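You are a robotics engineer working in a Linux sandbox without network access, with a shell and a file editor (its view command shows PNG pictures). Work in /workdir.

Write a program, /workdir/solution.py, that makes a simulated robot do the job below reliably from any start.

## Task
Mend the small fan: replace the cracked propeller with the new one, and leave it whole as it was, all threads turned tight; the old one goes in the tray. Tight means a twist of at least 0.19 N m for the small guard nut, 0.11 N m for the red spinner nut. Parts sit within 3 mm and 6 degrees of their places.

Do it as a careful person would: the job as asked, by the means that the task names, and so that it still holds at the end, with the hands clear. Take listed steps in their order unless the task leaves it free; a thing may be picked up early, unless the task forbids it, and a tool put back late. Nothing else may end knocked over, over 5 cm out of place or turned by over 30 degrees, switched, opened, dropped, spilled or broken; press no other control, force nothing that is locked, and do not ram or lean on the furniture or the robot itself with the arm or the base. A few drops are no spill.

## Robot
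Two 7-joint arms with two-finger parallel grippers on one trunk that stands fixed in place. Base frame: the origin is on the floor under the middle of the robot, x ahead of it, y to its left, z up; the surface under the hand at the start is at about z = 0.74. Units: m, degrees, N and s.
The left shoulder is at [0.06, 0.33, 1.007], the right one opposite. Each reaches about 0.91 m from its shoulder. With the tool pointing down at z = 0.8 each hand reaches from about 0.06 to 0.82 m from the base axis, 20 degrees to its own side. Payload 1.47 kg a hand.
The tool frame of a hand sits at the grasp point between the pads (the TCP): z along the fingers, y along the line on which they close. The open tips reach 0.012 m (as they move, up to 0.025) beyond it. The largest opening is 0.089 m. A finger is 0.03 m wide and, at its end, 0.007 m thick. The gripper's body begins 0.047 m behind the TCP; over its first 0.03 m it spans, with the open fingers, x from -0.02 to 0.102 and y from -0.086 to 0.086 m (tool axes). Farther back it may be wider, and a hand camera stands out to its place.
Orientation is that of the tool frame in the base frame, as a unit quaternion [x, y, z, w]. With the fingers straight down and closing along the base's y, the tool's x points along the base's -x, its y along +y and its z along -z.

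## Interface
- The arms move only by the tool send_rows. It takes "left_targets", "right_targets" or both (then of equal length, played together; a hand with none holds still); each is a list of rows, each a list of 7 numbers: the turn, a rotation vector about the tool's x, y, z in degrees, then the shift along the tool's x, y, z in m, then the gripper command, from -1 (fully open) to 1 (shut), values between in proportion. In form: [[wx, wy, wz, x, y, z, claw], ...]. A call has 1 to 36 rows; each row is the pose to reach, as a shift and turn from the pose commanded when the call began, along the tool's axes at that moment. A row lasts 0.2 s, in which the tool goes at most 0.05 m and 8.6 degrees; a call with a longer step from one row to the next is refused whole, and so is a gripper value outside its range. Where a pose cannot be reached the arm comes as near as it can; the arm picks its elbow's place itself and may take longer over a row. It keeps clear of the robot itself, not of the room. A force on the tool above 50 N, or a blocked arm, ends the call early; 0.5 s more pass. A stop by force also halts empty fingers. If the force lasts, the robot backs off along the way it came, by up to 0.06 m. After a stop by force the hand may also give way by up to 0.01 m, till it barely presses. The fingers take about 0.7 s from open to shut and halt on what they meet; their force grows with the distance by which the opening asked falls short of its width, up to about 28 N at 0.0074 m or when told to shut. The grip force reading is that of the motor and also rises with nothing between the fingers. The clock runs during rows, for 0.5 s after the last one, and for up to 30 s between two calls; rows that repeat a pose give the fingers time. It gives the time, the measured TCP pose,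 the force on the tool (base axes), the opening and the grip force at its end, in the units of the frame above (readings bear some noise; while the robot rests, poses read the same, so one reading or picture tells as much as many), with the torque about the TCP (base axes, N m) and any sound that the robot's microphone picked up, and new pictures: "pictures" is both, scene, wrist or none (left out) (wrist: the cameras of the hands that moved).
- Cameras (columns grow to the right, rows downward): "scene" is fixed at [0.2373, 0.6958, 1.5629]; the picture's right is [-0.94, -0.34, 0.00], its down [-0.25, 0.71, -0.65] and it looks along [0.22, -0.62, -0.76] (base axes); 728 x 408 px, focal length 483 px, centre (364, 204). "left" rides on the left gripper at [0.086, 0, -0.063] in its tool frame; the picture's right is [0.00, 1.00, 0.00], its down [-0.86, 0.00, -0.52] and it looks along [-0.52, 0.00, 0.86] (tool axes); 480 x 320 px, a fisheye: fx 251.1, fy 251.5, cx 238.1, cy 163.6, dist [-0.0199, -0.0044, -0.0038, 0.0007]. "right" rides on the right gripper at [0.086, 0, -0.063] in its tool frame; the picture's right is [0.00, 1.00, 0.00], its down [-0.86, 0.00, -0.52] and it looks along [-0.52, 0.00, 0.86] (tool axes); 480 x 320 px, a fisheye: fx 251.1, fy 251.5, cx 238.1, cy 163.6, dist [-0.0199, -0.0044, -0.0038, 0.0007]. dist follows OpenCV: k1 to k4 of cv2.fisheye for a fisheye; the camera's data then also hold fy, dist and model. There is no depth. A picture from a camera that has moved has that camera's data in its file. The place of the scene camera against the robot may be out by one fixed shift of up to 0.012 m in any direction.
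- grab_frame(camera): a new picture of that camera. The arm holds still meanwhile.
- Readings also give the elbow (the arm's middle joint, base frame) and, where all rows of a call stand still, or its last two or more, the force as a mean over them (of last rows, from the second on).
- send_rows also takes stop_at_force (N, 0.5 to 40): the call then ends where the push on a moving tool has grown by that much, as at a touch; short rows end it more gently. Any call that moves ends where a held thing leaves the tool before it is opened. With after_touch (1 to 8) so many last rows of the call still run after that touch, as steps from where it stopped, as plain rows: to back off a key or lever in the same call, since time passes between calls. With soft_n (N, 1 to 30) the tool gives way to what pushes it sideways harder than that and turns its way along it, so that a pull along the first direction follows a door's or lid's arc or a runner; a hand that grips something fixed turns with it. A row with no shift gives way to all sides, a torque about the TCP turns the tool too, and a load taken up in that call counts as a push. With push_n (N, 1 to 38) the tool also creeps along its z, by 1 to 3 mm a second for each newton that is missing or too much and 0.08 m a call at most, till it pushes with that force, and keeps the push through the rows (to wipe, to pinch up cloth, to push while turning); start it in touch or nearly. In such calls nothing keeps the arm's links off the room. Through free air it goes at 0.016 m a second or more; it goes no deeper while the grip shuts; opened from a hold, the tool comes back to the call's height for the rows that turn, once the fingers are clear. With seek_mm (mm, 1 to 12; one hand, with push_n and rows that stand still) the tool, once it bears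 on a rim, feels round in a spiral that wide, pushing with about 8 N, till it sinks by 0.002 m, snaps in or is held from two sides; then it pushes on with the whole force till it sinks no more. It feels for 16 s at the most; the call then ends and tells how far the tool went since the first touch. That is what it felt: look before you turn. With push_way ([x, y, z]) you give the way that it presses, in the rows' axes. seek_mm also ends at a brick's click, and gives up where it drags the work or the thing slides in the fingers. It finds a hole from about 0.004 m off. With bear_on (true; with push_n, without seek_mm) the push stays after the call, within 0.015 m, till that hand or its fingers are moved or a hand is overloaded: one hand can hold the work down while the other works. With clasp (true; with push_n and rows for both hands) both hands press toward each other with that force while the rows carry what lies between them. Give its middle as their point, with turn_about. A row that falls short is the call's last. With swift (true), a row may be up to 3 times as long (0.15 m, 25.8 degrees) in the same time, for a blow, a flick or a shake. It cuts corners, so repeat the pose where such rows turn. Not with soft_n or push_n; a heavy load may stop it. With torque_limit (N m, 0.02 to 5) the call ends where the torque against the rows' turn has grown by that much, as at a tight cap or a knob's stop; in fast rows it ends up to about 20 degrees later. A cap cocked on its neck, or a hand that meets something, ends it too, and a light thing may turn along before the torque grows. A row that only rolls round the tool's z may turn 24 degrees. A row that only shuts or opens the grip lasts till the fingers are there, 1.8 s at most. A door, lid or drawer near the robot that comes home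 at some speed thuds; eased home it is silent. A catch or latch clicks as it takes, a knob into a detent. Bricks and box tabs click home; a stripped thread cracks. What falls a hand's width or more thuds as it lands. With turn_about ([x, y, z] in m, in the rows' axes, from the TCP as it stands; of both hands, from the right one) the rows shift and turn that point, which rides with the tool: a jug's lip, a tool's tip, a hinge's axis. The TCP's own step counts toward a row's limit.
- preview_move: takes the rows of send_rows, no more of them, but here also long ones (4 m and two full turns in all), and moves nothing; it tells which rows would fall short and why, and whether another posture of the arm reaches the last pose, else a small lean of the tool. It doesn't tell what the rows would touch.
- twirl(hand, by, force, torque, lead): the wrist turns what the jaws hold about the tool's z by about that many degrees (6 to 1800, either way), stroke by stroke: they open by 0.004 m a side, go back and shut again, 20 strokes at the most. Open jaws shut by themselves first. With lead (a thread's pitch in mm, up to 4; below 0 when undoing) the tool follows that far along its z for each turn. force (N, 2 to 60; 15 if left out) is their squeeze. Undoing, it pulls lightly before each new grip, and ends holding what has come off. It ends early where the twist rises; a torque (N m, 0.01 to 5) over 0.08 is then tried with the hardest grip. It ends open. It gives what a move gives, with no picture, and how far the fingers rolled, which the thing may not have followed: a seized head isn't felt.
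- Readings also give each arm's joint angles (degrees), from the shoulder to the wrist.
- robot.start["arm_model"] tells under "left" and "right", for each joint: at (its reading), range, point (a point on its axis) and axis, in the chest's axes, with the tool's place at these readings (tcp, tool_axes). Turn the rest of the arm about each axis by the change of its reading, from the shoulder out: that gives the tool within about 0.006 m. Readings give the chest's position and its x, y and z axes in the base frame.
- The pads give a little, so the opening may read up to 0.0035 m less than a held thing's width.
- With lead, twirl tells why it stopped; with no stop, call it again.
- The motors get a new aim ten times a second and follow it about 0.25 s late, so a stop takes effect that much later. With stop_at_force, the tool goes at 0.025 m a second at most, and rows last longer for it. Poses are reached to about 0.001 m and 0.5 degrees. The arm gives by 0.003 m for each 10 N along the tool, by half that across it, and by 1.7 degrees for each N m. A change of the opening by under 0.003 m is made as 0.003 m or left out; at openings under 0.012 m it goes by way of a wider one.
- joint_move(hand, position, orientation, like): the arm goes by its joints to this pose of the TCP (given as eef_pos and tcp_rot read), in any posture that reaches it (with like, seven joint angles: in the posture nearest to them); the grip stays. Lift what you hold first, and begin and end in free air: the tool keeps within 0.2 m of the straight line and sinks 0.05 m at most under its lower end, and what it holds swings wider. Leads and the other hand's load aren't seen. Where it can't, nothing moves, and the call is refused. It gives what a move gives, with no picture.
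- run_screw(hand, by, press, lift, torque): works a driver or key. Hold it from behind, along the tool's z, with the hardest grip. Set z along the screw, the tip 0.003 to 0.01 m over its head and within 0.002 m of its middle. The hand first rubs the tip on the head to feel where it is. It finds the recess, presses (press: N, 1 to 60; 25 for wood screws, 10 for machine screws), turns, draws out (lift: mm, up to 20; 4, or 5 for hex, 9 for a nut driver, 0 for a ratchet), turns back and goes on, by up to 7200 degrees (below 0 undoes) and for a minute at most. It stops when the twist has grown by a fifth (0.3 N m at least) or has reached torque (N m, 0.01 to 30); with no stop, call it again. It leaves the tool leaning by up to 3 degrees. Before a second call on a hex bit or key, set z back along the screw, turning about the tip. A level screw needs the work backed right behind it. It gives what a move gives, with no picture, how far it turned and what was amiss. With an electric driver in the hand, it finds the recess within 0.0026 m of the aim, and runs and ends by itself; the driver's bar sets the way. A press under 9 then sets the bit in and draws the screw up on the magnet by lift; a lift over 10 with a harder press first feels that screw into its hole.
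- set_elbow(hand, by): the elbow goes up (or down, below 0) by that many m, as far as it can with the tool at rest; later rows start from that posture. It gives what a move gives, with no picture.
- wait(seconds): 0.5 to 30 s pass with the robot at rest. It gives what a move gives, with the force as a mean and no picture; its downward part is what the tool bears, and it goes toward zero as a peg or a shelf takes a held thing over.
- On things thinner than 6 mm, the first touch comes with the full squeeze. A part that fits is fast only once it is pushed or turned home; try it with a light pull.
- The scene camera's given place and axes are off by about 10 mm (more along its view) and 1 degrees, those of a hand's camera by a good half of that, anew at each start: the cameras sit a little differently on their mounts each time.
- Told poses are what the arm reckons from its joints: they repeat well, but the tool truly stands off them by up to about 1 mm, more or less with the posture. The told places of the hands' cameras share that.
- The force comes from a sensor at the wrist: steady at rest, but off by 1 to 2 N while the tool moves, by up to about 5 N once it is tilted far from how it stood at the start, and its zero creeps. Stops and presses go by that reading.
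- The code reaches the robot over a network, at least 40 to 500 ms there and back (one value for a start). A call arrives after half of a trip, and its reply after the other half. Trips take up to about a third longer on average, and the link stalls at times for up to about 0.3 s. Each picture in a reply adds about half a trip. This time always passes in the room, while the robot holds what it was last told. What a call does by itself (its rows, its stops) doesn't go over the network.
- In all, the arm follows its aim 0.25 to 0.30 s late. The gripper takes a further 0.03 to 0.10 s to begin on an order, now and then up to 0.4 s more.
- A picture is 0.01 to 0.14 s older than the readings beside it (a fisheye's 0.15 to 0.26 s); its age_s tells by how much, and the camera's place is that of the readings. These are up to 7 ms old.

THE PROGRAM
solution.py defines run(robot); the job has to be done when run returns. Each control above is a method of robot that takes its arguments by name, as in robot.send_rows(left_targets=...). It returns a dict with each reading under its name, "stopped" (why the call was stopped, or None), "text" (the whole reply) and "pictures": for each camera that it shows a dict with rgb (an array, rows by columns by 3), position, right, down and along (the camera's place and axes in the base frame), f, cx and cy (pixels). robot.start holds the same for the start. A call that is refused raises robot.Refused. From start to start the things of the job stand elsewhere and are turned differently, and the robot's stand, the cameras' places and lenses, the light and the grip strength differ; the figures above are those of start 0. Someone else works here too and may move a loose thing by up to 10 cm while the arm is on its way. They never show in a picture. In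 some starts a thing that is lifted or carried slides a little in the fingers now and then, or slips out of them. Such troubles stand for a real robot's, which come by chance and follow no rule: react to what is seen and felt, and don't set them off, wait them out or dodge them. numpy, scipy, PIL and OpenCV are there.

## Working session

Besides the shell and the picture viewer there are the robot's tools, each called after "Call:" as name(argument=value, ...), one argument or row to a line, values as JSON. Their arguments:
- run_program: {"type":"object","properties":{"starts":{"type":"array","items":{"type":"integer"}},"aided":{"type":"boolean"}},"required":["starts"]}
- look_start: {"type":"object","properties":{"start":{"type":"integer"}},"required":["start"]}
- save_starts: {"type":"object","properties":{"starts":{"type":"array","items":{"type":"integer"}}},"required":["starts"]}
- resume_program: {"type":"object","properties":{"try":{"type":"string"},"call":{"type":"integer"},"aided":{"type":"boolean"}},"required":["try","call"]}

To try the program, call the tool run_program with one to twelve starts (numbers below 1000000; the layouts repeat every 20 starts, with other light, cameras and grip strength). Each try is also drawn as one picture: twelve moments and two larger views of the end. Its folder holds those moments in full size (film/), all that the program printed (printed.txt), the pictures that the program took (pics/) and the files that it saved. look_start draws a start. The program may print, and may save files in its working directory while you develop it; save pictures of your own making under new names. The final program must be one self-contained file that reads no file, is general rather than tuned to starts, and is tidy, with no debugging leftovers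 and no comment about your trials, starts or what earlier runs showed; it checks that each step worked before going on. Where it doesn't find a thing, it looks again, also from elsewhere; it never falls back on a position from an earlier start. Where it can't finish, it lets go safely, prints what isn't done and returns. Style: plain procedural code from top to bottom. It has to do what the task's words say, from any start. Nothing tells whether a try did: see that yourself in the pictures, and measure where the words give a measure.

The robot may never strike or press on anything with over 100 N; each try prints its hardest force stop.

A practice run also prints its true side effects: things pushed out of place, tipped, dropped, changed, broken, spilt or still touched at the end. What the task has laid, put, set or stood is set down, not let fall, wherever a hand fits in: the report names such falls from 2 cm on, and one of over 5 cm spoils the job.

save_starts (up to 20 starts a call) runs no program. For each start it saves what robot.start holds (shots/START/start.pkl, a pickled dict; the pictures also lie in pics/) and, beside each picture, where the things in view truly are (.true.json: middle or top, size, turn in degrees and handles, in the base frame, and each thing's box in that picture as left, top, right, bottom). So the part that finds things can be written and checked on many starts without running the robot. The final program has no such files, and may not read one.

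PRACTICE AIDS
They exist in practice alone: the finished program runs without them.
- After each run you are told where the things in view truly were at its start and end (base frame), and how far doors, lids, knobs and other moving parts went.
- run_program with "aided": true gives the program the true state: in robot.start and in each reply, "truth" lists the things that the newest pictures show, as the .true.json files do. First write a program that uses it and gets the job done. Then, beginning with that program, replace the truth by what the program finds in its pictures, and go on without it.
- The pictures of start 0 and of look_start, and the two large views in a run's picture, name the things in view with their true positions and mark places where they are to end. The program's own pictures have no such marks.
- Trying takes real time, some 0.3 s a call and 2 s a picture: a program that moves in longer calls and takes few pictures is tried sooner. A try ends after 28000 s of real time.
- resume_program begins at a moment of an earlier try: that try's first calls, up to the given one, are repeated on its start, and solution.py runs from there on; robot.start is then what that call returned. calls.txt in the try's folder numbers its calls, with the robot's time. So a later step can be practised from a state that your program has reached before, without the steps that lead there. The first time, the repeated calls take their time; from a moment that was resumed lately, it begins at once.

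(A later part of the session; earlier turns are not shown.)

```bash
cd /workdir; cat src/80_run.py; cat dev/x6.py dev/x7.py src/90_dev.py dev/build.sh
```

```text
# ---------------------------------------------------------------- the job

def get_bearings():
    hand = work_with(RIGHT)
    views = calibrate(hand, find_fan(hand))
    state['lugs'] = pin_bearings(views, state['fan'][hand])
    state['holes'] = locate_block(hand)
    calibrate(work_with(LEFT), state['fan'][RIGHT] + up(BADGE_TOP))
    state['pins'] = [plan_pin(angle, hole) for angle, hole in zip(state['lugs'], state['holes'])]


def seat_guard(hand, rotation):
    """Lower the held guard onto the fan, turned a little to and fro until its tabs drop into the lugs, and let go."""
    seat = state['fan'][hand] + up(BADGE_TOP)
    carry(hand, GUARD, seat + up(0.025), rotation, 0.268)
    for turn in 1.2 * np.array([0, 1, 2, 3, -1, -2, -3, 4, 5, -4, -5, 0]):
        turned = spin(turn) * rotation
        aim = seat - turned.apply(state['held'])
        move(hand, aim + up(0.018), rotation=turned, hold=1)
        lower(hand, aim, 0.005, force=4)
        if place(hand)[2] < aim[2] + 0.003:
            break
    let_go(hand, GUARD)


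def take_guard_off():
    hand = work_with(LEFT)
    state['spot'] = spot_for_guard(hand)
    facing = state['lugs'][0] + 300
    take(hand, GUARD, state['fan'][hand] + up(BADGE_TOP), facing)
    shift(hand, up(0.015), step=0.004)
    if not set_down(hand, GUARD, state['spot'], down(facing), 0.268):
        seat_guard(hand, down(facing))
        raise Trouble('something was in the way of the front guard')


def take_spinner_off(height=None):
    """Unscrew the spinner nut and stand it on the table; `height` is that of its top if it is not down on the hub."""
    hand = work_with(RIGHT)
    fan = state['fan'][hand]
    spot = spot_for_spinner(hand)
    take(hand, SPINNER, level(fan, height or fan[2] + SPINNER_FOOT + SPINNER_HEIGHT), facing_at(hand, fan, 180))
    unscrew(hand)
    shift(hand, up(0.015), step=0.005)
    for _ in range(3):
        if set_down(hand, SPINNER, spot, down(best_facing(hand, spot, np.arange(0, 360, 15))), 0.215):
            return
        spot = spot_for_spinner(hand)
    raise Trouble('there is no room for the spinner nut')


def take_old_propeller_off():
    hand = work_with(RIGHT)
    fan = state['fan'][hand]
    state['tray'] = locate_tray(hand)
    foot, facing = spot_in_tray(hand)
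    hub = fan + up(HUB_FOOT + HUB_HEIGHT)
    state['blades'] = blade_turn(view_from(hand, hub, down(facing_at(hand, fan, 100)), [0, 0, 0.14]), 'red', hub)
    take(hand, OLD_PROPELLER, hub, best_facing(hand, hub, state['blades'] + np.array([0, 120, 240])))
    shift(hand, up(0.05), step=0.006)
    if not set_down(hand, OLD_PROPELLER, foot, down(facing), 0.235):
        let_go(hand, OLD_PROPELLER)
        raise Slipped('the cracked propeller did not go down into the tray')


def check_tray():
    """Make sure that the old propeller lies flat on the tray's floor."""
    hand = work_with(RIGHT)
    hub = state['at'][OLD_PROPELLER['name']]
    state['tray'] = locate_tray(hand)
    rotation = down(bearing(hub - state['fan'][hand]))
    reach(hand, hub, rotation)
    top, _ = sight(hand, BORE_MARK, hub, rotation, [0.02, 0, 0.1], 0.015)
    if top is None or within_tray(top) < 0.075 or abs(feel_height(hand, top) - hub[2]) > 0.003:
        raise Slipped('the cracked propeller does not lie flat in the tray')


def discard_old_propeller():
    if OLD_PROPELLER['name'] not in state['at']:
        attempt(take_old_propeller_off, recover_old_propeller)
    attempt(check_tray, recover_old_propeller, again=True)


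def tighten_guard_nut():
    hand = work_with(RIGHT)
    fan = state['fan'][hand]
    take(hand, GUARD_NUT, fan + up(GUARD_NUT_TOP), facing_at(hand, fan, 150))
    tighten(hand, GUARD_NUT)
    let_go(hand, GUARD_NUT, 0.09)


def fit_new_propeller():
    hand = work_with(LEFT)
    fan = state['fan'][hand]
    hub, turn = locate_new_propeller(hand)
    state['at'][NEW_PROPELLER['name']] = hub
    facing = best_facing(hand, hub, turn + np.arange(0, 360, 60))
    pick(hand, NEW_PROPELLER, hub, facing)
    lift(hand, NEW_PROPELLER)
    seat = fan + up(HUB_FOOT + HUB_HEIGHT)
    rotation = down(best_facing(hand, seat, facing + state['blades'] - turn + np.array([0, 120, 240])))
    mouth = fan + up(SHAFT_TOP + HUB_HEIGHT)
    carry(hand, NEW_PROPELLER, mouth + up(0.02), rotation, 0.235)
    feel_into(hand, mouth - rotation.apply(state['held']), 0.006)
    touch(hand, place(hand)[2] - 0.048, force=6, step=0.0025)
    let_go(hand, NEW_PROPELLER, 0.05)
    proud = feel_height(hand, seat + rotation.apply([0, 0.019, 0])) - seat[2]
    print('done: hub proud by', proud)
    if abs(proud) > 0.002:
        raise Slipped('the new propeller is not down on its seat')


def fit_spinner():
    hand = work_with(RIGHT)
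    fan = state['fan'][hand]
    top = locate_spinner(hand)
    pick(hand, SPINNER, top, best_facing(hand, top, np.arange(0, 360, 15)))
    lift(hand, SPINNER)
    rotation = down(facing_at(hand, fan, 150))
    mouth = fan + up(SHAFT_TOP + SPINNER_HEIGHT)
    carry(hand, SPINNER, mouth + up(0.018), rotation, 0.215)
    feel_into(hand, mouth - rotation.apply(state['held']), 0.0035)
    tighten(hand, SPINNER)
    let_go(hand, SPINNER)
    top = fan + up(SPINNER_FOOT + SPINNER_HEIGHT)
    proud = feel_height(hand, top) - top[2]
    print('done: spinner proud by', proud)
    if abs(proud) > 0.0015:
        raise Slipped('the spinner nut is not down on the hub')


def fit_guard():
    hand = work_with(LEFT)
    seat = state['fan'][hand] + up(BADGE_TOP)
    top, turn = locate_guard(hand)
    lug = np.mean([wrap(bearing(pin['home'] - state['fan'][pin['hand']]) - pin['angle']) for pin in state['pins']])
    lug += state['lugs'][0]
    turn = wrap(turn - lug, 120)
    pick(hand, GUARD, top, lug + turn + 300)
    rotation = down(facing_of(attitude(hand)) - turn)
    lift(hand, GUARD)
    for tries_left in (2, 1, 0):
        seat_guard(hand, rotation)
        height = feel_height(hand, seat)
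        print('done: guard proud by', height - seat[2])
        if height < seat[2] + 0.0008:
            return
        with suppress(Trouble):
            if tries_left:
                pick(hand, GUARD, level(seat, height), facing_of(rotation))
                continue
        raise Slipped('the front guard is not down in its seat')


def attempt(step, recover=None, again=False):
    """Do a step, anew after any trouble. A thing that slips away is recovered; with `again` the step is then redone."""
    action = step
    for _ in range(8):
        try:
            action()
            if action is step or not again:
                return
            action = step
        except Trouble as trouble:
            print(f'{trouble}; trying again')
            if isinstance(trouble, Slipped) and recover:
                state['lost'], action = place(state['hand']), recover
            with suppress(Trouble):
                put_back(state['hand'])
    raise Trouble('too many tries have failed')


def park_pins():
    for pin in state['pins']:
        attempt(partial(park_pin, pin), partial(recover_pin, pin))


def fit_pins():
    for pin in state['pins'][::-1]:
        attempt(partial(fit_pin, pin), partial(recover_pin, pin), again=True)


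def run(robot):
    state.clear()
    state.update(robot=robot, now=robot.start, hand=RIGHT, table=NOMINAL_TABLE, fan={}, at={}, failed=[],
                 opening={LEFT: FULL_OPENING, RIGHT: FULL_OPENING}, mount={LEFT: np.zeros(6), RIGHT: np.zeros(6)})
    steps = [
        ('find the fan and the pin block', partial(attempt, get_bearings)),
        ('draw the guard pins', park_pins),
        ('take the front guard off', partial(attempt, take_guard_off, recover_guard)),
        ('take the spinner nut off', partial(attempt, take_spinner_off, recover_spinner)),
        ('lay the cracked propeller in the tray', discard_old_propeller),
        ('tighten the guard nut', partial(attempt, tighten_guard_nut)),
        ('fit the new propeller', partial(attempt, fit_new_propeller, recover_new_propeller, again=True)),
        ('fit and tighten the spinner nut', partial(attempt, fit_spinner, recover_spinner, again=True)),
        ('fit the front guard', partial(attempt, fit_guard, recover_guard, again=True)),
        ('press the guard pins home', fit_pins),
    ]
    try:
        while steps:
            steps[0][1]()
            steps.pop(0)
        print('The fan is mended.')
    except (Trouble, robot.Refused) as trouble:
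        print(f"Stopped: {trouble}. Not done: {'; '.join(name for name, _ in steps)}.")
    for action, hand in ((put_back, state['hand']), (rest, state['hand']), (rest, RIGHT), (rest, LEFT)):
        with suppress(Trouble, robot.Refused):
            action(hand)


# ---- practice harness: drops things during their carries
STEPS = dict(park_pin=42, take_guard_off=32, take_spinner_off=22, take_old_propeller_off=30, fit_new_propeller=26, fit_spinner=24, fit_guard=26, fit_pin=34)
CHANCE = dict(park_pin=.7, take_guard_off=.5, take_spinner_off=.4, take_old_propeller_off=.6, fit_new_propeller=.6, fit_spinner=.6, fit_guard=.6, fit_pin=.4)
RANGE = {}
_inj = dict(left=None, rng=None, cool=False)
def inject(k, where):
    parts = [p for p in where.split('/') if p not in ('park_pins', 'fit_pins', 'discard_old_propeller')]
    if parts[0] not in STEPS:
        if parts[0].startswith('recover'): _inj['cool'] = True
        return False
    key = [a for a in k if a.endswith('_targets')][0]; hand = key[:-8]; rows = k[key]
    if _inj['rng'] is None: _inj['rng'] = np.random.default_rng(int(state['fan'][RIGHT][0] * 1e8))
    held = rows[0][6] > .99 and 0.005 < reading(hand, 'opening') and 'set_fingers' not in parts
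    if not held or 'stop_at_force' in k or 'withstands' in parts or 'feel_into' in parts or 'press' in parts:
        if 'set_fingers' in parts: _inj['left'] = None
        return False
    if _inj['left'] is None:
        redo = _inj['cool'] and parts[0].startswith('fit'); _inj['cool'] = False
        _inj['left'] = int(_inj['rng'].integers(*RANGE[parts[0]]) if parts[0] in RANGE else _inj['rng'].integers(4, STEPS[parts[0]] if _inj['rng'].random() < .3 else 18)) if _inj['rng'].random() < CHANCE[parts[0]] and not redo else 10 ** 6
    if _inj['left'] >= len(rows):
        _inj['left'] -= len(rows); return False
    n = _inj['left']; _inj['left'] = 10 ** 6
    rows = [list(r) for r in (rows + rows[-1:] * 3)[:n + 3]][:36]
    rows[n][6] = 1 - 2 * (float(reading(hand, 'opening')) + 0.012) / FULL_OPENING
    k[key] = rows
    if not parts[0].startswith('fit'): _inj['cool'] = False
    return True
_search = search
def search(thing, *a):
    log('LOST', thing['name'], state['lost'] - state['fan'][RIGHT])
    seen = []
    def look_(hand, _look=look):
        p = _look(hand); seen.extend(state['truth'] or []); return p
    old = look; globals()['look'] = look_
    try: p = _search(thing, *a)
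    except Trouble as e: p = None
    finally: globals()['look'] = old
    name = {'pin': 'guard pin'}.get(thing['name'], thing['name'])
    T = [t for t in seen if name in t['name'] and (thing is not PIN or t['tilt'] > 20 or (abs(t['centre'][2] - .757) > .002 and abs(t['centre'][2] - .876) > .002))]
    if not T and p is not None: log('SEARCH no truth', p); return p
    if not T: raise Trouble('not in view')
    t = T[-1]; c = np.array(t['centre']); top = c + up({'front guard': .03, 'pin': 0, 'spinner nut': 0}.get(thing['name'], .017))
    log('SEARCH', thing['name'], 'true', c - level(state['fan'][RIGHT], .74), 'tilt', t['tilt'], 'err', None if p is None else p - top)
    if p is None: raise Trouble('not found')
    return p

def begin(robot):
    state.clear()
    state.update(robot=robot, now=robot.start, hand=RIGHT, table=NOMINAL_TABLE, fan={}, at={}, failed=[],
                 opening={LEFT: FULL_OPENING, RIGHT: FULL_OPENING}, mount={LEFT: np.zeros(6), RIGHT: np.zeros(6)})
    get_bearings()


# ---- practice harness: drops things during their carries
STEPS = dict(park_pin=42, take_guard_off=32, take_spinner_off=22, take_old_propeller_off=30, fit_new_propeller=26, fit_spinner=24, fit_guard=26, fit_pin=34)
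CHANCE = dict(park_pin=.7, take_guard_off=.5, take_spinner_off=.4, take_old_propeller_off=.6, fit_new_propeller=.6, fit_spinner=.6, fit_guard=.6, fit_pin=.4)
RANGE = {}
_inj = dict(left=None, rng=None, cool=False)
def inject(k, where):
    parts = [p for p in where.split('/') if p not in ('park_pins', 'fit_pins', 'discard_old_propeller')]
    if parts[0] not in STEPS:
        if parts[0].startswith('recover'): _inj['cool'] = True
        return False
    key = [a for a in k if a.endswith('_targets')][0]; hand = key[:-8]; rows = k[key]
    if _inj['rng'] is None: _inj['rng'] = np.random.default_rng(int(state['fan'][RIGHT][0] * 1e8))
    held = rows[0][6] > .99 and 0.005 < reading(hand, 'opening') and 'set_fingers' not in parts
    if not held or 'stop_at_force' in k or 'withstands' in parts or 'feel_into' in parts or 'press' in parts:
        if 'set_fingers' in parts: _inj['left'] = None
        return False
    if _inj['left'] is None:
        redo = _inj['cool'] and parts[0].startswith('fit'); _inj['cool'] = False
        _inj['left'] = int(_inj['rng'].integers(*RANGE[parts[0]]) if parts[0] in RANGE else _inj['rng'].integers(4, STEPS[parts[0]] if _inj['rng'].random() < .3 else 18)) if _inj['rng'].random() < CHANCE[parts[0]] and not redo else 10 ** 6
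    if _inj['left'] >= len(rows):
        _inj['left'] -= len(rows); return False
    n = _inj['left']; _inj['left'] = 10 ** 6
    rows = [list(r) for r in (rows + rows[-1:] * 3)[:n + 3]][:36]
    rows[n][6] = 1 - 2 * (float(reading(hand, 'opening')) + 0.012) / FULL_OPENING
    k[key] = rows
    if not parts[0].startswith('fit'): _inj['cool'] = False
    return True
_search = search
def search(thing, *a):
    log('LOST', thing['name'], state['lost'] - state['fan'][RIGHT])
    seen = []
    def look_(hand, _look=look):
        p = _look(hand); seen.extend(state['truth'] or []); return p
    old = look; globals()['look'] = look_
    try: p = _search(thing, *a)
    except Trouble as e: p = None
    finally: globals()['look'] = old
    name = {'pin': 'guard pin'}.get(thing['name'], thing['name'])
    T = [t for t in seen if name in t['name'] and (thing is not PIN or t['tilt'] > 20 or (abs(t['centre'][2] - .757) > .002 and abs(t['centre'][2] - .876) > .002))]
    if not T and p is not None: log('SEARCH no truth', p); return p
    if not T: raise Trouble('not in view')
    t = T[-1]; c = np.array(t['centre']); top = c + up({'front guard': .03, 'pin': 0, 'spinner nut': 0}.get(thing['name'], .017))
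    log('SEARCH', thing['name'], 'true', c - level(state['fan'][RIGHT], .74), 'tilt', t['tilt'], 'err', None if p is None else p - top)
    if p is None: raise Trouble('not found')
    return p

def begin(robot):
    state.clear()
    state.update(robot=robot, now=robot.start, hand=RIGHT, table=NOMINAL_TABLE, fan={}, at={}, failed=[],
                 opening={LEFT: FULL_OPENING, RIGHT: FULL_OPENING}, mount={LEFT: np.zeros(6), RIGHT: np.zeros(6)})
    get_bearings()

CHANCE = dict.fromkeys(STEPS, 0); CHANCE.update(take_guard_off=1, fit_guard=0)
RANGE.update(take_guard_off=(7, 17))
_tab = tab_turn
def tab_turn(p, b):
    e = _inj['rng'].choice([-1, 1]) * _inj['rng'].uniform(1, 5); log('PRINT yaw error', e)
    return _tab(p, b) + e
def experiment(robot):
    begin(robot); park_pins()
    for i in range(3):
        attempt(take_guard_off, recover_guard)
        attempt(fit_guard, recover_guard, again=True)
    rest(LEFT)


# ======================= dev wrapper =======================
import pickle, sys, builtins, traceback, time as _time
_real_run = globals().get('experiment', None) or run
_LOG = open('log.txt', 'w')
def log(*a):
    _LOG.write(' '.join(str(np.round(x, 4).tolist()) if isinstance(x, (np.ndarray, float, np.floating)) else str(x) for x in a) + '\n'); _LOG.flush()
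def print(*a):
    log('PRINT t=%s' % state.get('now', {}).get('time'), *a)
    if not str(a[0]).startswith('done:'): builtins.print(*a)
def _stack():
    out = []; f = sys._getframe(2)
    while f and f.f_code.co_name not in ('run', 'experiment'):
        if f.f_code.co_name not in ('send', 'follow', 'call', '<listcomp>', 'attempt', '<genexpr>'): out.append(f.f_code.co_name)
        f = f.f_back
    return '/'.join(out[::-1])
class _Proxy:
    def __init__(s, r): s.r = r; s.start = r.start; s.Refused = r.Refused; s.n = 0; s.k = 0
    def __getattr__(s, name):
        def call(**k):
            s.k += 1
            where = _stack()
            slip = name == 'send_rows' and 'inject' in globals() and inject(k, where)
            r = getattr(s.r, name)(**k)
            if slip:
                s.r.wait(seconds=2); r = dict(r); r['text'] += '\nINJECTED: the held thing left the tool'
            if name == 'grab_frame':
                cam = k['camera']; s.n += 1
                pic = dict(r['pictures'][cam])
                pickle.dump(dict(pic=pic, hand=cam, truth=r.get('truth'), where=where, mount=state.get('mount'), fan=state.get('fan'), lost=state.get('lost'), holes=state.get('holes'), lugs=state.get('lugs'), tray=state.get('tray'), table=state['table'],
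                                 r={a: b for a, b in state.get('now', {}).items() if a not in ('pictures', 'truth', 'arm_model')}), open('p%03d.pkl' % s.n, 'wb'))
                state['truth'] = r.get('truth')
                log('#%d pic p%03d %s %s' % (s.k, s.n, cam, where))
                return r
            h = k.get('hand') or ('left' if 'left_targets' in k else 'right' if 'right_targets' in k else state.get('last_hand', 'left'))
            state['last_hand'] = h
            extra = [l.replace("the force on the tool changed by as much as was asked; the commanded pose now lies on the row's line, as far along as the tool got", 'TOUCH')[:170] for l in r['text'].split('\n') if not l.startswith(('time', 'left_', 'right_', 'chest', 'left joints', 'right joints', 'stops so far'))]
            q = Rotation.from_quat(r[h + '_tcp_rot']); z = q.apply([0, 0, 1])
            log('#%d t%.1f %s %s %s' % (s.k, r['time'], h[0].upper(), where, '' if name == 'send_rows' else name), 'p', np.array(r[h + '_eef_pos']), 'fac %.1f tilt %.1f' % (wrap(facing_of(q)), np.degrees(np.arccos(min(1, -z[2])))), 'F', r[h + '_wrist_force'], 'Tz', r[h + '_torque'][2], 'w', r[h + '_opening'], 'J %d %d %d %d' % tuple(np.array(r[h + '_joint angles'])[[0, 1, 2, 6]]), extra or '')
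            return r
        return call
def run(robot):
    try:
        _real_run(_Proxy(robot))
    except Exception as e:
        log(traceback.format_exc()); builtins.print('CRASH', repr(e)[:200])
#!/bin/bash
# build.sh final | dev [experiment]
cd /workdir
if [ "$1" = final ]; then cat src/[1-8]*.py > solution.py
else cat src/[1-8]*.py ${2:+dev/$2.py} src/90_dev.py > solution.py; fi
python -m py_compile solution.py && wc -l solution.py
```

```bash
cd /workdir; cat dev/events.py dev/off.py dev/ed.py; cat dev/ev5.py | head -60; ls runs | tail -20; for r in runs/027*; do echo $r; grep -E "^(LOST|SEARCH)" $r/log.txt | cut -c1-200; done
```

```text
import sys; sys.path.insert(0,'/workdir/dev')
from off import *
import re
def events(pattern):
    for r in sorted(glob.glob('/workdir/runs/'+pattern)):
        cur=None
        for l in open(r+'/log.txt'):
            if l.startswith('LOST'):
                cur=dict(run=r,name=l[5:l.index('[')].strip(),files=[])
            elif cur and ' pic ' in l and 'search' in l and 'locate_tray' not in l:
                cur['files'].append(r+'/'+l.split()[2]+'.pkl')
            elif cur and l.startswith('SEARCH'):
                m=re.search(r'true (\[.*?\]) tilt (\d+)',l)
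                cur['true']=np.array(eval(m.group(1))) if m else None; cur['tilt']=int(m.group(2)) if m else None
                yield cur; cur=None
if __name__=='__main__':
    for e in events(sys.argv[1]): print(e['run'][-11:],e['name'],len(e['files']),e['files'][0][-8:],e['true'],e['tilt'])
import sys,pickle,glob,os,numpy as np,cv2
ns={}
exec(''.join(open(f).read() for f in sorted(glob.glob('/workdir/src/[1-8]*.py'))),ns)
globals().update({k:v for k,v in ns.items() if not k.startswith('__')})
state.update(mount={'left':np.zeros(6),'right':np.zeros(6)},table=.74,fan={})
def load(f,mount=True):
    d=pickle.load(open(f,'rb')); p=prepare(d['hand'],d['pic']); p['d']=d
    if mount and d.get('mount'): state['mount']=dict(d['mount']); state['fan']=d['fan']
    return p
def ortho(p,c,half,res):
    uv=project(p,grid(np.array(c,float),half,res)[::-1,::-1]).astype(np.float32)
    return cv2.remap(p['rgb'],uv[...,0],uv[...,1],cv2.INTER_CUBIC)[...,::-1].copy()
def tile(ims,n,out):
    H=max(i.shape[0] for i in ims);W=max(i.shape[1] for i in ims)
    ims=[cv2.copyMakeBorder(i,0,H-i.shape[0]+2,0,W-i.shape[1]+2,0) for i in ims]
    while len(ims)%n: ims.append(ims[0]*0)
    cv2.imwrite(out,np.vstack([np.hstack(ims[i:i+n]) for i in range(0,len(ims),n)]))

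def edit(p,*pairs):
    s=open(p).read()
    for a,b in pairs:
        assert s.count(a)>=1,(p,a)
        s=s.replace(a,b)
    open(p,'w').write(s)
def between(p,a,b,new):
    s=open(p).read(); i=s.index(a); j=s.index(b,i) if b else len(s)
    open(p,'w').write(s[:i]+new+s[j:])
import sys; sys.path.insert(0,'/workdir/dev')
from off import *
res={}
for f in sorted(glob.glob('/workdir/runs/02[35-9]*/p*.pkl')):
    d=pickle.load(open(f,'rb')); w=d['where']
    if not ('grip_pin' in w or w.endswith('stand_pin/look') or 'upright_pin' in w): continue
    p=load(f); h=d['hand']; tcp=np.array(d['r'][h+'_eef_pos'])
    T=[t for t in d['truth'] if 'guard pin' in t['name'] and t['tilt']<3]
    if not T: continue
    q=Rotation.from_quat(d['r'][h+'_tcp_rot']); tgt=tcp+q.apply([.035 if 'grip_pin' in w else 0,0,.08])
    t=min(T,key=lambda t:apart(np.array(t['centre']),tgt)); c=np.array(t['centre'])
    if apart(c,tgt)>.02 or min(abs(c[2]-.757),abs(c[2]-.876))>.002: continue
    top=level(c,d['fan'][h][2]+(.1485 if c[2]>.8 else .030))
    r=[find_round(p,(m,PIN_MARK[1]),top,.008) for m in('dark','black')]
    k='lug' if c[2]>.8 else 'block'
    res.setdefault(k,[]).append([np.full(2,np.nan) if x is None else (x-top)[:2]*1000 for x in r])
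    if any(x is None for x in r): print(f[14:],w[-30:],k,[x is not None for x in r])
for k,v in res.items():
    v=np.array(v); print(k,len(v),'mean',np.nanmean(v,0).round(2).tolist(),'sd',np.nanstd(v,0).round(2).tolist(),'maxdiff',np.nanmax(np.abs(v[:,0]-v[:,1])).round(2))
025_start46
025_start47
025_start50
025_start52
026_start60
026_start61
026_start62
026_start63
026_start64
026_start65
026_start66
026_start67
026_start68
026_start69
026_start70
026_start71
027_start67
027_start72
027_start73
027_start74
runs/027_start67
LOST front guard [0.0137, 0.1728, 0.2676]
SEARCH front guard true [0.0287, 0.3125, 0.03] tilt 177 err [-0.141, -0.0377, -0.0013]
LOST front guard [0.0137, 0.1728, 0.2676]
SEARCH front guard true [0.0307, 0.3125, 0.03] tilt 177 err [-0.146, -0.0317, -0.0113]
LOST front guard [0.0137, 0.1728, 0.2676]
SEARCH front guard true [0.0337, 0.3135, 0.03] tilt 177 err [-0.146, -0.0327, -0.0113]
LOST front guard [0.0137, 0.1728, 0.2676]
SEARCH front guard true [0.0277, 0.2595, 0.03] tilt 180 err [-0.146, 0.0453, -0.0063]
LOST front guard [0.0137, 0.1728, 0.2676]
SEARCH front guard true [0.0397, 0.2465, 0.03] tilt 180 err [-0.167, 0.0553, -0.0113]
LOST front guard [0.0137, 0.1728, 0.2676]
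SEARCH front guard true [0.0397, 0.2465, 0.03] tilt 180 err [-0.155, 0.0523, -0.0113]
LOST front guard [0.0137, 0.1728, 0.2676]
SEARCH front guard true [0.0397, 0.2465, 0.03] tilt 180 err [-0.152, 0.0433, -0.0063]
runs/027_start72
LOST front guard [-0.032, 0.1704, 0.2682]
SEARCH front guard true [0.1119, 0.2815, 0.03] tilt 176 err [-0.1049, 0.0179, 0.0136]
LOST front guard [-0.032, 0.1704, 0.2682]
SEARCH front guard true [0.1119, 0.2805, 0.03] tilt 177 err [-0.1049, 0.0159, 0.0136]
LOST front guard [-0.032, 0.1704, 0.2682]
SEARCH front guard true [0.1159, 0.2805, 0.03] tilt 177 err [-0.1059, 0.0099, 0.0236]
LOST front guard [-0.032, 0.1704, 0.2682]
SEARCH front guard true [0.1159, 0.2805, 0.03] tilt 177 err [-0.1089, 0.0219, 0.0186]
LOST front guard [-0.032, 0.1704, 0.2682]
SEARCH front guard true [0.1159, 0.2805, 0.03] tilt 177 err [-0.1089, 0.0129, 0.0136]
LOST front guard [-0.032, 0.1704, 0.2682]
SEARCH front guard true [0.1159, 0.2805, 0.03] tilt 177 err [-0.1059, 0.0159, 0.0136]
LOST front guard [-0.032, 0.1704, 0.2682]
SEARCH front guard true [0.1169, 0.2795, 0.03] tilt 178 err [-0.1069, 0.0169, 0.0136]
runs/027_start73
LOST front guard [0.0877, 0.2755, 0.2689]
SEARCH front guard true [0.0332, 0.2314, 0.03] tilt 0 err [-0.0085, -0.0009, -0.0008]
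LOST front guard [0.0954, 0.3074, 0.2686]
SEARCH front guard true [0.0202, 0.2464, 0.033] tilt 1 err [-0.0058, 0.004, 0.0012]
LOST front guard [0.0436, 0.1401, 0.2688]
SEARCH front guard true [0.0472, 0.3024, 0.03] tilt 180 err [-0.1296, 0.0627, -0.0108]
LOST front guard [0.0436, 0.1401, 0.2688]
SEARCH front guard true [0.0502, 0.3014, 0.03] tilt 180 err [-0.0396, 0.0787, -0.0108]
LOST front guard [0.0436, 0.1401, 0.2688]
SEARCH front guard true [0.0432, 0.3154, 0.03] tilt 180 err [-0.0896, -0.0073, 0.0892]
LOST front guard [0.0436, 0.1401, 0.2688]
SEARCH front guard true [0.0432, 0.3154, 0.03] tilt 180 err [-0.0896, -0.0013, 0.0842]
LOST front guard [0.0436, 0.1401, 0.2688]
SEARCH front guard true [0.0432, 0.3154, 0.03] tilt 180 err [-0.0896, -0.0013, 0.0842]
LOST front guard [0.0436, 0.1401, 0.2688]
SEARCH front guard true [0.0432, 0.3154, 0.03] tilt 180 err [-0.0896, -0.0073, 0.0892]
LOST front guard [0.0436, 0.1401, 0.2688]
SEARCH front guard true [0.0432, 0.3154, 0.03] tilt 180 err [-0.0896, -0.0043, 0.0842]
runs/027_start74
LOST front guard [-0.0502, 0.3676, 0.268]
SEARCH front guard true [0.0114, 0.2822, 0.03] tilt 0 err [-0.0076, -0.0016, -0.0063]
LOST front guard [-0.0259, 0.1727, 0.2673]
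SEARCH front guard true [0.0054, 0.0212, 0.167] tilt 0 err [-0.0103, -0.0015, -0.0033]
LOST front guard [-0.0501, 0.3452, 0.2678]
SEARCH front guard true [0.0104, 0.2772, 0.03] tilt 0 err [-0.0095, -0.001, -0.0063]
```

```bash
cd /workdir; cp -r src src_v4; dev/build.sh dev
```

```text
1638 solution.py
```

Call:
run_program(
  starts=[100,101,102,103,104,105,106,107,108,109,110,111],
  aided=true,
)

```text
start 100: the program ran to its end; ended at 1187 s after 458 calls; force stops 0; side effects: none; picture: runs/028_start100/film.png
truly, at the start (base frame, m): new propeller middle [0.4, 0.251, 0.757], turned -138.0 degrees; small front guard middle [0.465, -0.07, 0.9], turned -90.0 degrees; small rear guard middle [0.465, -0.07, 0.855], turned -90.0 degrees; red spinner nut middle [0.455, -0.07, 0.9], turned -90.0 degrees; black guard pin middle [0.582, -0.07, 0.876], turned -90.0 degrees; black guard pin middle [0.391, 0.04, 0.876], turned -90.0 degrees; black guard pin middle [0.392, -0.18, 0.876], turned -90.0 degrees; cracked propeller middle [0.455, -0.08, 0.874], turned -90.0 degrees; guard scrap top [0.458, -0.363, 0.744], turned -109.0 degrees
truly, at the end (base frame, m): new propeller middle [0.447, -0.064, 0.874], turned 148.0 degrees; small front guard middle [0.45, -0.062, 0.9], turned 30.0 degrees; small rear guard middle [0.465, -0.07, 0.855], turned -90.0 degrees; red spinner nut middle [0.455, -0.07, 0.9], turned 119.0 degrees; black guard pin middle [0.582, -0.07, 0.876], turned -89.0 degrees; black guard pin middle [0.391, 0.04, 0.876], turned -93.0 degrees; black guard pin middle [0.392, -0.18, 0.875], turned -89.0 degrees; cracked propeller middle [0.459, -0.366, 0.761], turned 166.0 degrees; guard scrap top [0.458, -0.363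, 0.744], turned -109.0 degrees; yellow cross screwdriver middle [0.519, 0.625, 0.848], turned 83.0 degrees; rubber cord bush middle [0.385, 0.62, 0.755], turned -90.0 degrees; red fibre washer middle [0.31, 0.68, 0.751], turned -90.0 degrees; grey pivot cap middle [0.385, 0.69, 0.747], turned -90.0 degrees; pointer dial middle [0.465, 0.69, 0.751], turned -60.0 degrees; tray middle [0.458, -0.363, 0.755], turned -109.0 degrees; toothed tilt ring middle [0.32, 0.765, 0.744], turned -90.0 degrees
the held thing slipped out; trying again
The fan is mended.

start 101: the program ran to its end; ended at 1032 s after 438 calls; force stops 0; side effects: none; picture: runs/028_start101/film.png
truly, at the start (base frame, m): new propeller middle [0.54, 0.278, 0.757], turned -117.0 degrees; small front guard middle [0.515, 0.03, 0.9], turned -90.0 degrees; small rear guard middle [0.515, 0.03, 0.855], turned -90.0 degrees; small guard nut middle [0.505, 0.03, 0.842], turned -90.0 degrees; red spinner nut middle [0.505, 0.03, 0.9], turned -90.0 degrees; black guard pin middle [0.632, 0.03, 0.876], turned -90.0 degrees; black guard pin middle [0.441, 0.14, 0.876], turned -90.0 degrees; black guard pin middle [0.442, -0.08, 0.876], turned -90.0 degrees; cracked propeller middle [0.505, 0.02, 0.874], turned -90.0 degrees; guard scrap top [0.673, -0.242, 0.744], turned -95.0 degrees
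truly, at the end (base frame, m): new propeller middle [0.504, 0.02, 0.874], turned -94.0 degrees; small front guard middle [0.514, 0.03, 0.9], turned -90.0 degrees; small rear guard middle [0.515, 0.03, 0.855], turned -90.0 degrees; red spinner nut middle [0.505, 0.03, 0.9], turned -34.0 degrees; black guard pin middle [0.632, 0.03, 0.875], turned -89.0 degrees; black guard pin middle [0.442, -0.08, 0.877], turned -89.0 degrees; cracked propeller middle [0.657, -0.23, 0.761], turned 155.0 degrees; guard scrap top [0.673, -0.242, 0.744], turned -95.0 degrees; yellow cross screwdriver middle [0.569, 0.725, 0.848], turned 83.0 degrees; rubber cord bush middle [0.435, 0.72, 0.755], turned -90.0 degrees; red fibre washer middle [0.36, 0.78, 0.751], turned -90.0 degrees; grey pivot cap middle [0.435, 0.79, 0.747], turned -90.0 degrees
The fan is mended.

start 102: the program ran to its end; ended at 1073 s after 430 calls; force stops 0; side effects: none; picture: runs/028_start102/film.png
truly, at the start (base frame, m): new propeller middle [0.535, 0.351, 0.757], turned -134.0 degrees; small front guard middle [0.565, 0.08, 0.9], turned -90.0 degrees; small rear guard middle [0.565, 0.08, 0.855], turned -90.0 degrees; red spinner nut middle [0.555, 0.08, 0.9], turned -90.0 degrees; black guard pin middle [0.682, 0.08, 0.876], turned -90.0 degrees; black guard pin middle [0.491, 0.19, 0.876], turned -90.0 degrees; black guard pin middle [0.491, -0.03, 0.876], turned -90.0 degrees; cracked propeller middle [0.555, 0.07, 0.874], turned -90.0 degrees; guard scrap top [0.639, -0.14, 0.744], turned -97.0 degrees
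truly, at the end (base frame, m): new propeller middle [0.56, 0.089, 0.874], turned 57.0 degrees; small front guard middle [0.565, 0.08, 0.9], turned -90.0 degrees; small rear guard middle [0.565, 0.08, 0.855], turned -90.0 degrees; red spinner nut middle [0.555, 0.08, 0.9], turned 121.0 degrees; black guard pin middle [0.682, 0.08, 0.875], turned -90.0 degrees; black guard pin middle [0.492, 0.19, 0.876], turned -90.0 degrees; black guard pin middle [0.492, -0.03, 0.876], turned -86.0 degrees; cracked propeller middle [0.634, -0.144, 0.761], turned 180.0 degrees; guard scrap top [0.639, -0.14, 0.744], turned -97.0 degrees; rubber cord bush middle [0.485, 0.77, 0.755], turned -90.0 degrees
The fan is mended.

start 103: the program ran to its end; ended at 1061 s after 444 calls; force stops 0; side effects: none; picture: runs/028_start103/film.png
truly, at the start (base frame, m): new propeller middle [0.42, 0.304, 0.757], turned -153.0 degrees; small front guard middle [0.465, 0.03, 0.9], turned -90.0 degrees; small rear guard middle [0.465, 0.03, 0.855], turned -90.0 degrees; small guard nut middle [0.455, 0.03, 0.842], turned -90.0 degrees; red spinner nut middle [0.455, 0.03, 0.9], turned -90.0 degrees; black guard pin middle [0.582, 0.03, 0.876], turned -90.0 degrees; black guard pin middle [0.391, 0.14, 0.876], turned -90.0 degrees; black guard pin middle [0.392, -0.08, 0.876], turned -90.0 degrees; cracked propeller middle [0.455, 0.02, 0.874], turned -90.0 degrees; guard scrap top [0.615, -0.283, 0.744], turned -88.0 degrees
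truly, at the end (base frame, m): new propeller middle [0.447, 0.036, 0.874], turned 149.0 degrees; small front guard middle [0.465, 0.03, 0.9], turned -90.0 degrees; small rear guard middle [0.465, 0.03, 0.855], turned -90.0 degrees; small guard nut middle [0.455, 0.03, 0.842], turned -140.0 degrees; red spinner nut middle [0.455, 0.03, 0.9], turned -47.0 degrees; black guard pin middle [0.582, 0.03, 0.875], turned -107.0 degrees; black guard pin middle [0.392, 0.14, 0.875], turned -92.0 degrees; black guard pin middle [0.391, -0.08, 0.876], turned -87.0 degrees; cracked propeller middle [0.6, -0.269, 0.761], turned 155.0 degrees; guard scrap top [0.615, -0.283, 0.744], turned -88.0 degrees; yellow cross screwdriver middle [0.519, 0.725, 0.848], turned 83.0 degrees; rubber cord bush middle [0.385, 0.72, 0.755], turned -90.0 degrees; red fibre washer middle [0.31, 0.78, 0.751], turned -90.0 degrees; grey pivot cap middle [0.385, 0.79, 0.747], turned -90.0 degrees
The fan is mended.

start 104: the program ran to its end; ended at 1116 s after 452 calls; force stops 0; side effects: none; picture: runs/028_start104/film.png
truly, at the start (base frame, m): new propeller middle [0.576, 0.21, 0.757], turned -21.0 degrees; small front guard middle [0.565, -0.07, 0.9], turned -90.0 degrees; small rear guard middle [0.565, -0.07, 0.855], turned -90.0 degrees; small guard nut middle [0.555, -0.07, 0.842], turned -90.0 degrees; red spinner nut middle [0.555, -0.07, 0.9], turned -90.0 degrees; black guard pin middle [0.682, -0.07, 0.876], turned -90.0 degrees; black guard pin middle [0.491, 0.04, 0.876], turned -90.0 degrees; black guard pin middle [0.492, -0.18, 0.876], turned -90.0 degrees; cracked propeller middle [0.555, -0.08, 0.874], turned -90.0 degrees; guard scrap top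 [0.722, -0.399, 0.744], turned -96.0 degrees
truly, at the end (base frame, m): new propeller middle [0.554, -0.08, 0.874], turned -95.0 degrees; small front guard middle [0.565, -0.07, 0.9], turned -90.0 degrees; small rear guard middle [0.565, -0.07, 0.855], turned -90.0 degrees; red spinner nut middle [0.555, -0.07, 0.9], turned 129.0 degrees; black guard pin middle [0.682, -0.069, 0.875], turned -89.0 degrees; black guard pin middle [0.491, 0.04, 0.875], turned -91.0 degrees; black guard pin middle [0.492, -0.18, 0.876], turned -89.0 degrees; cracked propeller middle [0.71, -0.389, 0.761], turned 140.0 degrees; guard scrap top [0.722, -0.399, 0.744], turned -96.0 degrees; red fibre washer middle [0.41, 0.68, 0.751], turned -90.0 degrees; rubber cord bush middle [0.485, 0.62, 0.755], turned -90.0 degrees; yellow cross screwdriver middle [0.619, 0.625, 0.848], turned 83.0 degrees; grey pivot cap middle [0.485, 0.69, 0.747], turned -90.0 degrees; toothed tilt ring middle [0.42, 0.765, 0.744], turned -90.0 degrees
The fan is mended.

start 105: the program ran to its end; ended at 1107 s after 439 calls; force stops 0; side effects: none; picture: runs/028_start105/film.png
truly, at the start (base frame, m): new propeller middle [0.587, 0.399, 0.757], turned -84.0 degrees; small front guard middle [0.565, 0.03, 0.9], turned -90.0 degrees; small rear guard middle [0.565, 0.03, 0.855], turned -90.0 degrees; red spinner nut middle [0.555, 0.03, 0.9], turned -90.0 degrees; black guard pin middle [0.682, 0.03, 0.876], turned -90.0 degrees; black guard pin middle [0.491, 0.14, 0.876], turned -90.0 degrees; black guard pin middle [0.492, -0.08, 0.876], turned -90.0 degrees; cracked propeller middle [0.555, 0.02, 0.874], turned -90.0 degrees; guard scrap top [0.6, -0.248, 0.744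], turned -93.0 degrees
truly, at the end (base frame, m): new propeller middle [0.555, 0.02, 0.874], turned -91.0 degrees; small front guard middle [0.565, 0.031, 0.9], turned -90.0 degrees; small rear guard middle [0.565, 0.03, 0.855], turned -90.0 degrees; small guard nut middle [0.555, 0.03, 0.842], turned -89.0 degrees; red spinner nut middle [0.555, 0.03, 0.9], turned -58.0 degrees; black guard pin middle [0.682, 0.03, 0.875], turned -71.0 degrees; cracked propeller middle [0.588, -0.234, 0.761], turned 125.0 degrees; guard scrap top [0.6, -0.248, 0.744], turned -93.0 degrees; rubber cord bush middle [0.485, 0.72, 0.755], turned -90.0 degrees; red fibre washer middle [0.41, 0.78, 0.751], turned -90.0 degrees; yellow cross screwdriver middle [0.619, 0.725, 0.848], turned 83.0 degrees
The fan is mended.

start 106: the program ran to its end; ended at 1152 s after 437 calls; force stops 0; side effects: none; picture: runs/028_start106/film.png
truly, at the start (base frame, m): new propeller middle [0.511, 0.295, 0.757], turned -5.0 degrees; small front guard middle [0.515, -0.02, 0.9], turned -90.0 degrees; small rear guard middle [0.515, -0.02, 0.855], turned -90.0 degrees; red spinner nut middle [0.505, -0.02, 0.9], turned -90.0 degrees; black guard pin middle [0.632, -0.02, 0.876], turned -90.0 degrees; black guard pin middle [0.441, 0.09, 0.876], turned -90.0 degrees; black guard pin middle [0.442, -0.13, 0.876], turned -90.0 degrees; cracked propeller middle [0.505, -0.03, 0.874], turned -90.0 degrees; guard scrap top [0.484, -0.395, 0.744], turned -124.0 degrees
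truly, at the end (base frame, m): new propeller middle [0.504, -0.029, 0.874], turned -95.0 degrees; small front guard middle [0.515, -0.02, 0.9], turned -90.0 degrees; small rear guard middle [0.515, -0.02, 0.855], turned -90.0 degrees; red spinner nut middle [0.505, -0.02, 0.9], turned -69.0 degrees; black guard pin middle [0.632, -0.02, 0.876], turned -89.0 degrees; black guard pin middle [0.441, 0.09, 0.875], turned -92.0 degrees; black guard pin middle [0.442, -0.13, 0.875], turned -88.0 degrees; cracked propeller middle [0.502, -0.392, 0.761], turned 26.0 degrees; guard scrap top [0.484, -0.395, 0.744], turned -124.0 degrees; yellow cross screwdriver middle [0.569, 0.675, 0.848], turned 83.0 degrees; rubber cord bush middle [0.435, 0.67, 0.755], turned -90.0 degrees; red fibre washer middle [0.36, 0.73, 0.751], turned -90.0 degrees; tray middle [0.484, -0.395, 0.755], turned -124.0 degrees; grey pivot cap middle [0.435, 0.74, 0.747], turned -90.0 degrees
The fan is mended.

start 107: the program ran to its end; ended at 1107 s after 447 calls; force stops 0; side effects: none; picture: runs/028_start107/film.png
truly, at the start (base frame, m): new propeller middle [0.532, 0.327, 0.757], turned -2.0 degrees; small front guard middle [0.615, 0.03, 0.9], turned -90.0 degrees; small rear guard middle [0.615, 0.03, 0.855], turned -90.0 degrees; small guard nut middle [0.605, 0.03, 0.842], turned -90.0 degrees; red spinner nut middle [0.605, 0.03, 0.9], turned -90.0 degrees; black guard pin middle [0.732, 0.03, 0.876], turned -90.0 degrees; black guard pin middle [0.541, 0.14, 0.876], turned -90.0 degrees; black guard pin middle [0.541, -0.08, 0.876], turned -90.0 degrees; cracked propeller middle [0.605, 0.02, 0.874], turned -90.0 degrees; guard scrap top [0.666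, -0.316, 0.744], turned -116.0 degrees
truly, at the end (base frame, m): new propeller middle [0.613, 0.035, 0.874], turned 29.0 degrees; small front guard middle [0.615, 0.031, 0.9], turned -90.0 degrees; small rear guard middle [0.615, 0.03, 0.855], turned -90.0 degrees; red spinner nut middle [0.605, 0.03, 0.9], turned -54.0 degrees; black guard pin middle [0.732, 0.03, 0.876], turned -103.0 degrees; black guard pin middle [0.542, 0.14, 0.876], turned -91.0 degrees; black guard pin middle [0.542, -0.08, 0.876], turned -89.0 degrees; cracked propeller middle [0.651, -0.318, 0.761], turned -145.0 degrees; guard scrap top [0.666, -0.316, 0.744], turned -116.0 degrees; rubber cord bush middle [0.535, 0.72, 0.755], turned -90.0 degrees; red fibre washer middle [0.46, 0.78, 0.751], turned -90.0 degrees
The fan is mended.

start 108: the program ran to its end; ended at 1078 s after 461 calls; force stops 0; side effects: none; picture: runs/028_start108/film.png
truly, at the start (base frame, m): new propeller middle [0.499, 0.286, 0.757], turned 6.0 degrees; small front guard middle [0.565, 0.03, 0.9], turned -90.0 degrees; small rear guard middle [0.565, 0.03, 0.855], turned -90.0 degrees; small guard nut middle [0.555, 0.03, 0.842], turned -90.0 degrees; red spinner nut middle [0.555, 0.03, 0.9], turned -90.0 degrees; black guard pin middle [0.682, 0.03, 0.876], turned -90.0 degrees; black guard pin middle [0.491, 0.14, 0.876], turned -90.0 degrees; black guard pin middle [0.491, -0.08, 0.876], turned -90.0 degrees; cracked propeller middle [0.555, 0.02, 0.874], turned -90.0 degrees; guard scrap top [0.689, -0.236, 0.744], turned -85.0 degrees
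truly, at the end (base frame, m): new propeller middle [0.564, 0.035, 0.874], turned 31.0 degrees; small front guard middle [0.565, 0.03, 0.9], turned -90.0 degrees; small rear guard middle [0.565, 0.03, 0.855], turned -90.0 degrees; small guard nut middle [0.555, 0.03, 0.842], turned -89.0 degrees; red spinner nut middle [0.555, 0.03, 0.9], turned -92.0 degrees; black guard pin middle [0.682, 0.03, 0.875], turned -89.0 degrees; cracked propeller middle [0.672, -0.224, 0.761], turned 145.0 degrees; guard scrap top [0.689, -0.236, 0.744], turned -85.0 degrees; rubber cord bush middle [0.485, 0.72, 0.755], turned -90.0 degrees; red fibre washer middle [0.41, 0.78, 0.751], turned -90.0 degrees; yellow cross screwdriver middle [0.619, 0.725, 0.848], turned 83.0 degrees
The fan is mended.

start 109: the program ran to its end; ended at 1084 s after 378 calls; force stops 0; side effects: none; picture: runs/028_start109/film.png
truly, at the start (base frame, m): new propeller middle [0.377, 0.289, 0.757], turned 108.0 degrees; small front guard middle [0.465, -0.07, 0.9], turned -90.0 degrees; small rear guard middle [0.465, -0.07, 0.855], turned -90.0 degrees; red spinner nut middle [0.455, -0.07, 0.9], turned -90.0 degrees; black guard pin middle [0.582, -0.07, 0.876], turned -90.0 degrees; black guard pin middle [0.391, 0.04, 0.876], turned -90.0 degrees; black guard pin middle [0.392, -0.18, 0.876], turned -90.0 degrees; cracked propeller middle [0.455, -0.08, 0.874], turned -90.0 degrees; guard scrap top [0.526, -0.342, 0.744], turned -58.0 degrees
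truly, at the end (base frame, m): new propeller middle [0.464, -0.065, 0.874], turned 31.0 degrees; small front guard middle [0.507, 0.476, 0.77], turned -90.0 degrees; small rear guard middle [0.465, -0.07, 0.855], turned -90.0 degrees; small guard nut middle [0.455, -0.07, 0.842], turned -88.0 degrees; red spinner nut middle [0.455, -0.07, 0.9], turned -61.0 degrees; black guard pin middle [0.296, -0.252, 0.757], turned 180.0 degrees; black guard pin middle [0.295, -0.285, 0.757], turned -120.0 degrees; black guard pin middle [0.296, -0.317, 0.757], turned -60.0 degrees; cracked propeller middle [0.511, -0.344, 0.761], turned 149.0 degrees; guard scrap top [0.526, -0.342, 0.744], turned -58.0 degrees; yellow cross screwdriver middle [0.519, 0.625, 0.848], turned 83.0 degrees; rubber cord bush middle [0.385, 0.62, 0.755], turned -90.0 degrees; red fibre washer middle [0.31, 0.68, 0.751], turned -90.0 degrees; grey pivot cap middle [0.385, 0.69, 0.747], turned -90.0 degrees; pointer dial middle [0.465, 0.69, 0.751], turned -60.0 degrees; toothed tilt ring middle [0.32, 0.765, 0.744], turned -90.0 degrees
the front guard was not found; trying again
the front guard was not found; trying again
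the front guard was not found; trying again
the front guard was not found; trying again
the front guard was not found; trying again
the front guard was not found; trying again
the front guard was not found; trying again
the front guard was not found; trying again
Stopped: too many tries have failed. Not done: fit the front guard; press the guard pins home.

start 110: the program ran to its end; ended at 1070 s after 470 calls; force stops 0; side effects: none; picture: runs/028_start110/film.png
truly, at the start (base frame, m): new propeller middle [0.436, 0.39, 0.757], turned 157.0 degrees; small front guard middle [0.465, 0.03, 0.9], turned -90.0 degrees; small rear guard middle [0.465, 0.03, 0.855], turned -90.0 degrees; small guard nut middle [0.455, 0.03, 0.842], turned -90.0 degrees; red spinner nut middle [0.455, 0.03, 0.9], turned -90.0 degrees; black guard pin middle [0.582, 0.03, 0.876], turned -90.0 degrees; black guard pin middle [0.391, 0.14, 0.876], turned -90.0 degrees; black guard pin middle [0.391, -0.08, 0.876], turned -90.0 degrees; cracked propeller middle [0.455, 0.02, 0.874], turned -90.0 degrees; guard scrap top [0.463, -0.192, 0.744], turned -91.0 degrees
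truly, at the end (base frame, m): new propeller middle [0.446, 0.035, 0.874], turned 148.0 degrees; small front guard middle [0.465, 0.03, 0.9], turned -90.0 degrees; small rear guard middle [0.465, 0.03, 0.855], turned -90.0 degrees; small guard nut middle [0.455, 0.03, 0.842], turned -90.0 degrees; red spinner nut middle [0.455, 0.03, 0.9], turned 149.0 degrees; black guard pin middle [0.582, 0.03, 0.876], turned -89.0 degrees; black guard pin middle [0.392, 0.14, 0.875], turned -91.0 degrees; black guard pin middle [0.392, -0.08, 0.876], turned -89.0 degrees; cracked propeller middle [0.478, -0.2, 0.761], turned -70.0 degrees; guard scrap top [0.464, -0.192, 0.744], turned -91.0 degrees; yellow cross screwdriver middle [0.519, 0.725, 0.848], turned 83.0 degrees; rubber cord bush middle [0.385, 0.72, 0.755], turned -90.0 degrees; red fibre washer middle [0.31, 0.78, 0.751], turned -90.0 degrees; grey pivot cap middle [0.385, 0.79, 0.747], turned -90.0 degrees
the held thing slipped out; trying again
The fan is mended.

start 111: the program ran to its end; ended at 1067 s after 441 calls; force stops 0; side effects: none; picture: runs/028_start111/film.png
truly, at the start (base frame, m): new propeller middle [0.485, 0.367, 0.757], turned -70.0 degrees; small front guard middle [0.565, 0.08, 0.9], turned -90.0 degrees; small rear guard middle [0.565, 0.08, 0.855], turned -90.0 degrees; black guard pin middle [0.682, 0.08, 0.876], turned -90.0 degrees; black guard pin middle [0.491, 0.19, 0.876], turned -90.0 degrees; black guard pin middle [0.491, -0.03, 0.876], turned -90.0 degrees; cracked propeller middle [0.555, 0.07, 0.874], turned -90.0 degrees; guard scrap top [0.679, -0.274, 0.744], turned -89.0 degrees
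truly, at the end (base frame, m): new propeller middle [0.555, 0.07, 0.874], turned -92.0 degrees; small front guard middle [0.565, 0.08, 0.9], turned -90.0 degrees; small rear guard middle [0.565, 0.08, 0.855], turned -90.0 degrees; red spinner nut middle [0.555, 0.08, 0.9], turned -33.0 degrees; black guard pin middle [0.682, 0.08, 0.875], turned -89.0 degrees; black guard pin middle [0.492, 0.19, 0.875], turned -92.0 degrees; black guard pin middle [0.492, -0.03, 0.876], turned -88.0 degrees; cracked propeller middle [0.671, -0.265, 0.761], turned 160.0 degrees; guard scrap top [0.679, -0.274, 0.744], turned -89.0 degrees; rubber cord bush middle [0.485, 0.77, 0.755], turned -90.0 degrees
The fan is mended.
```

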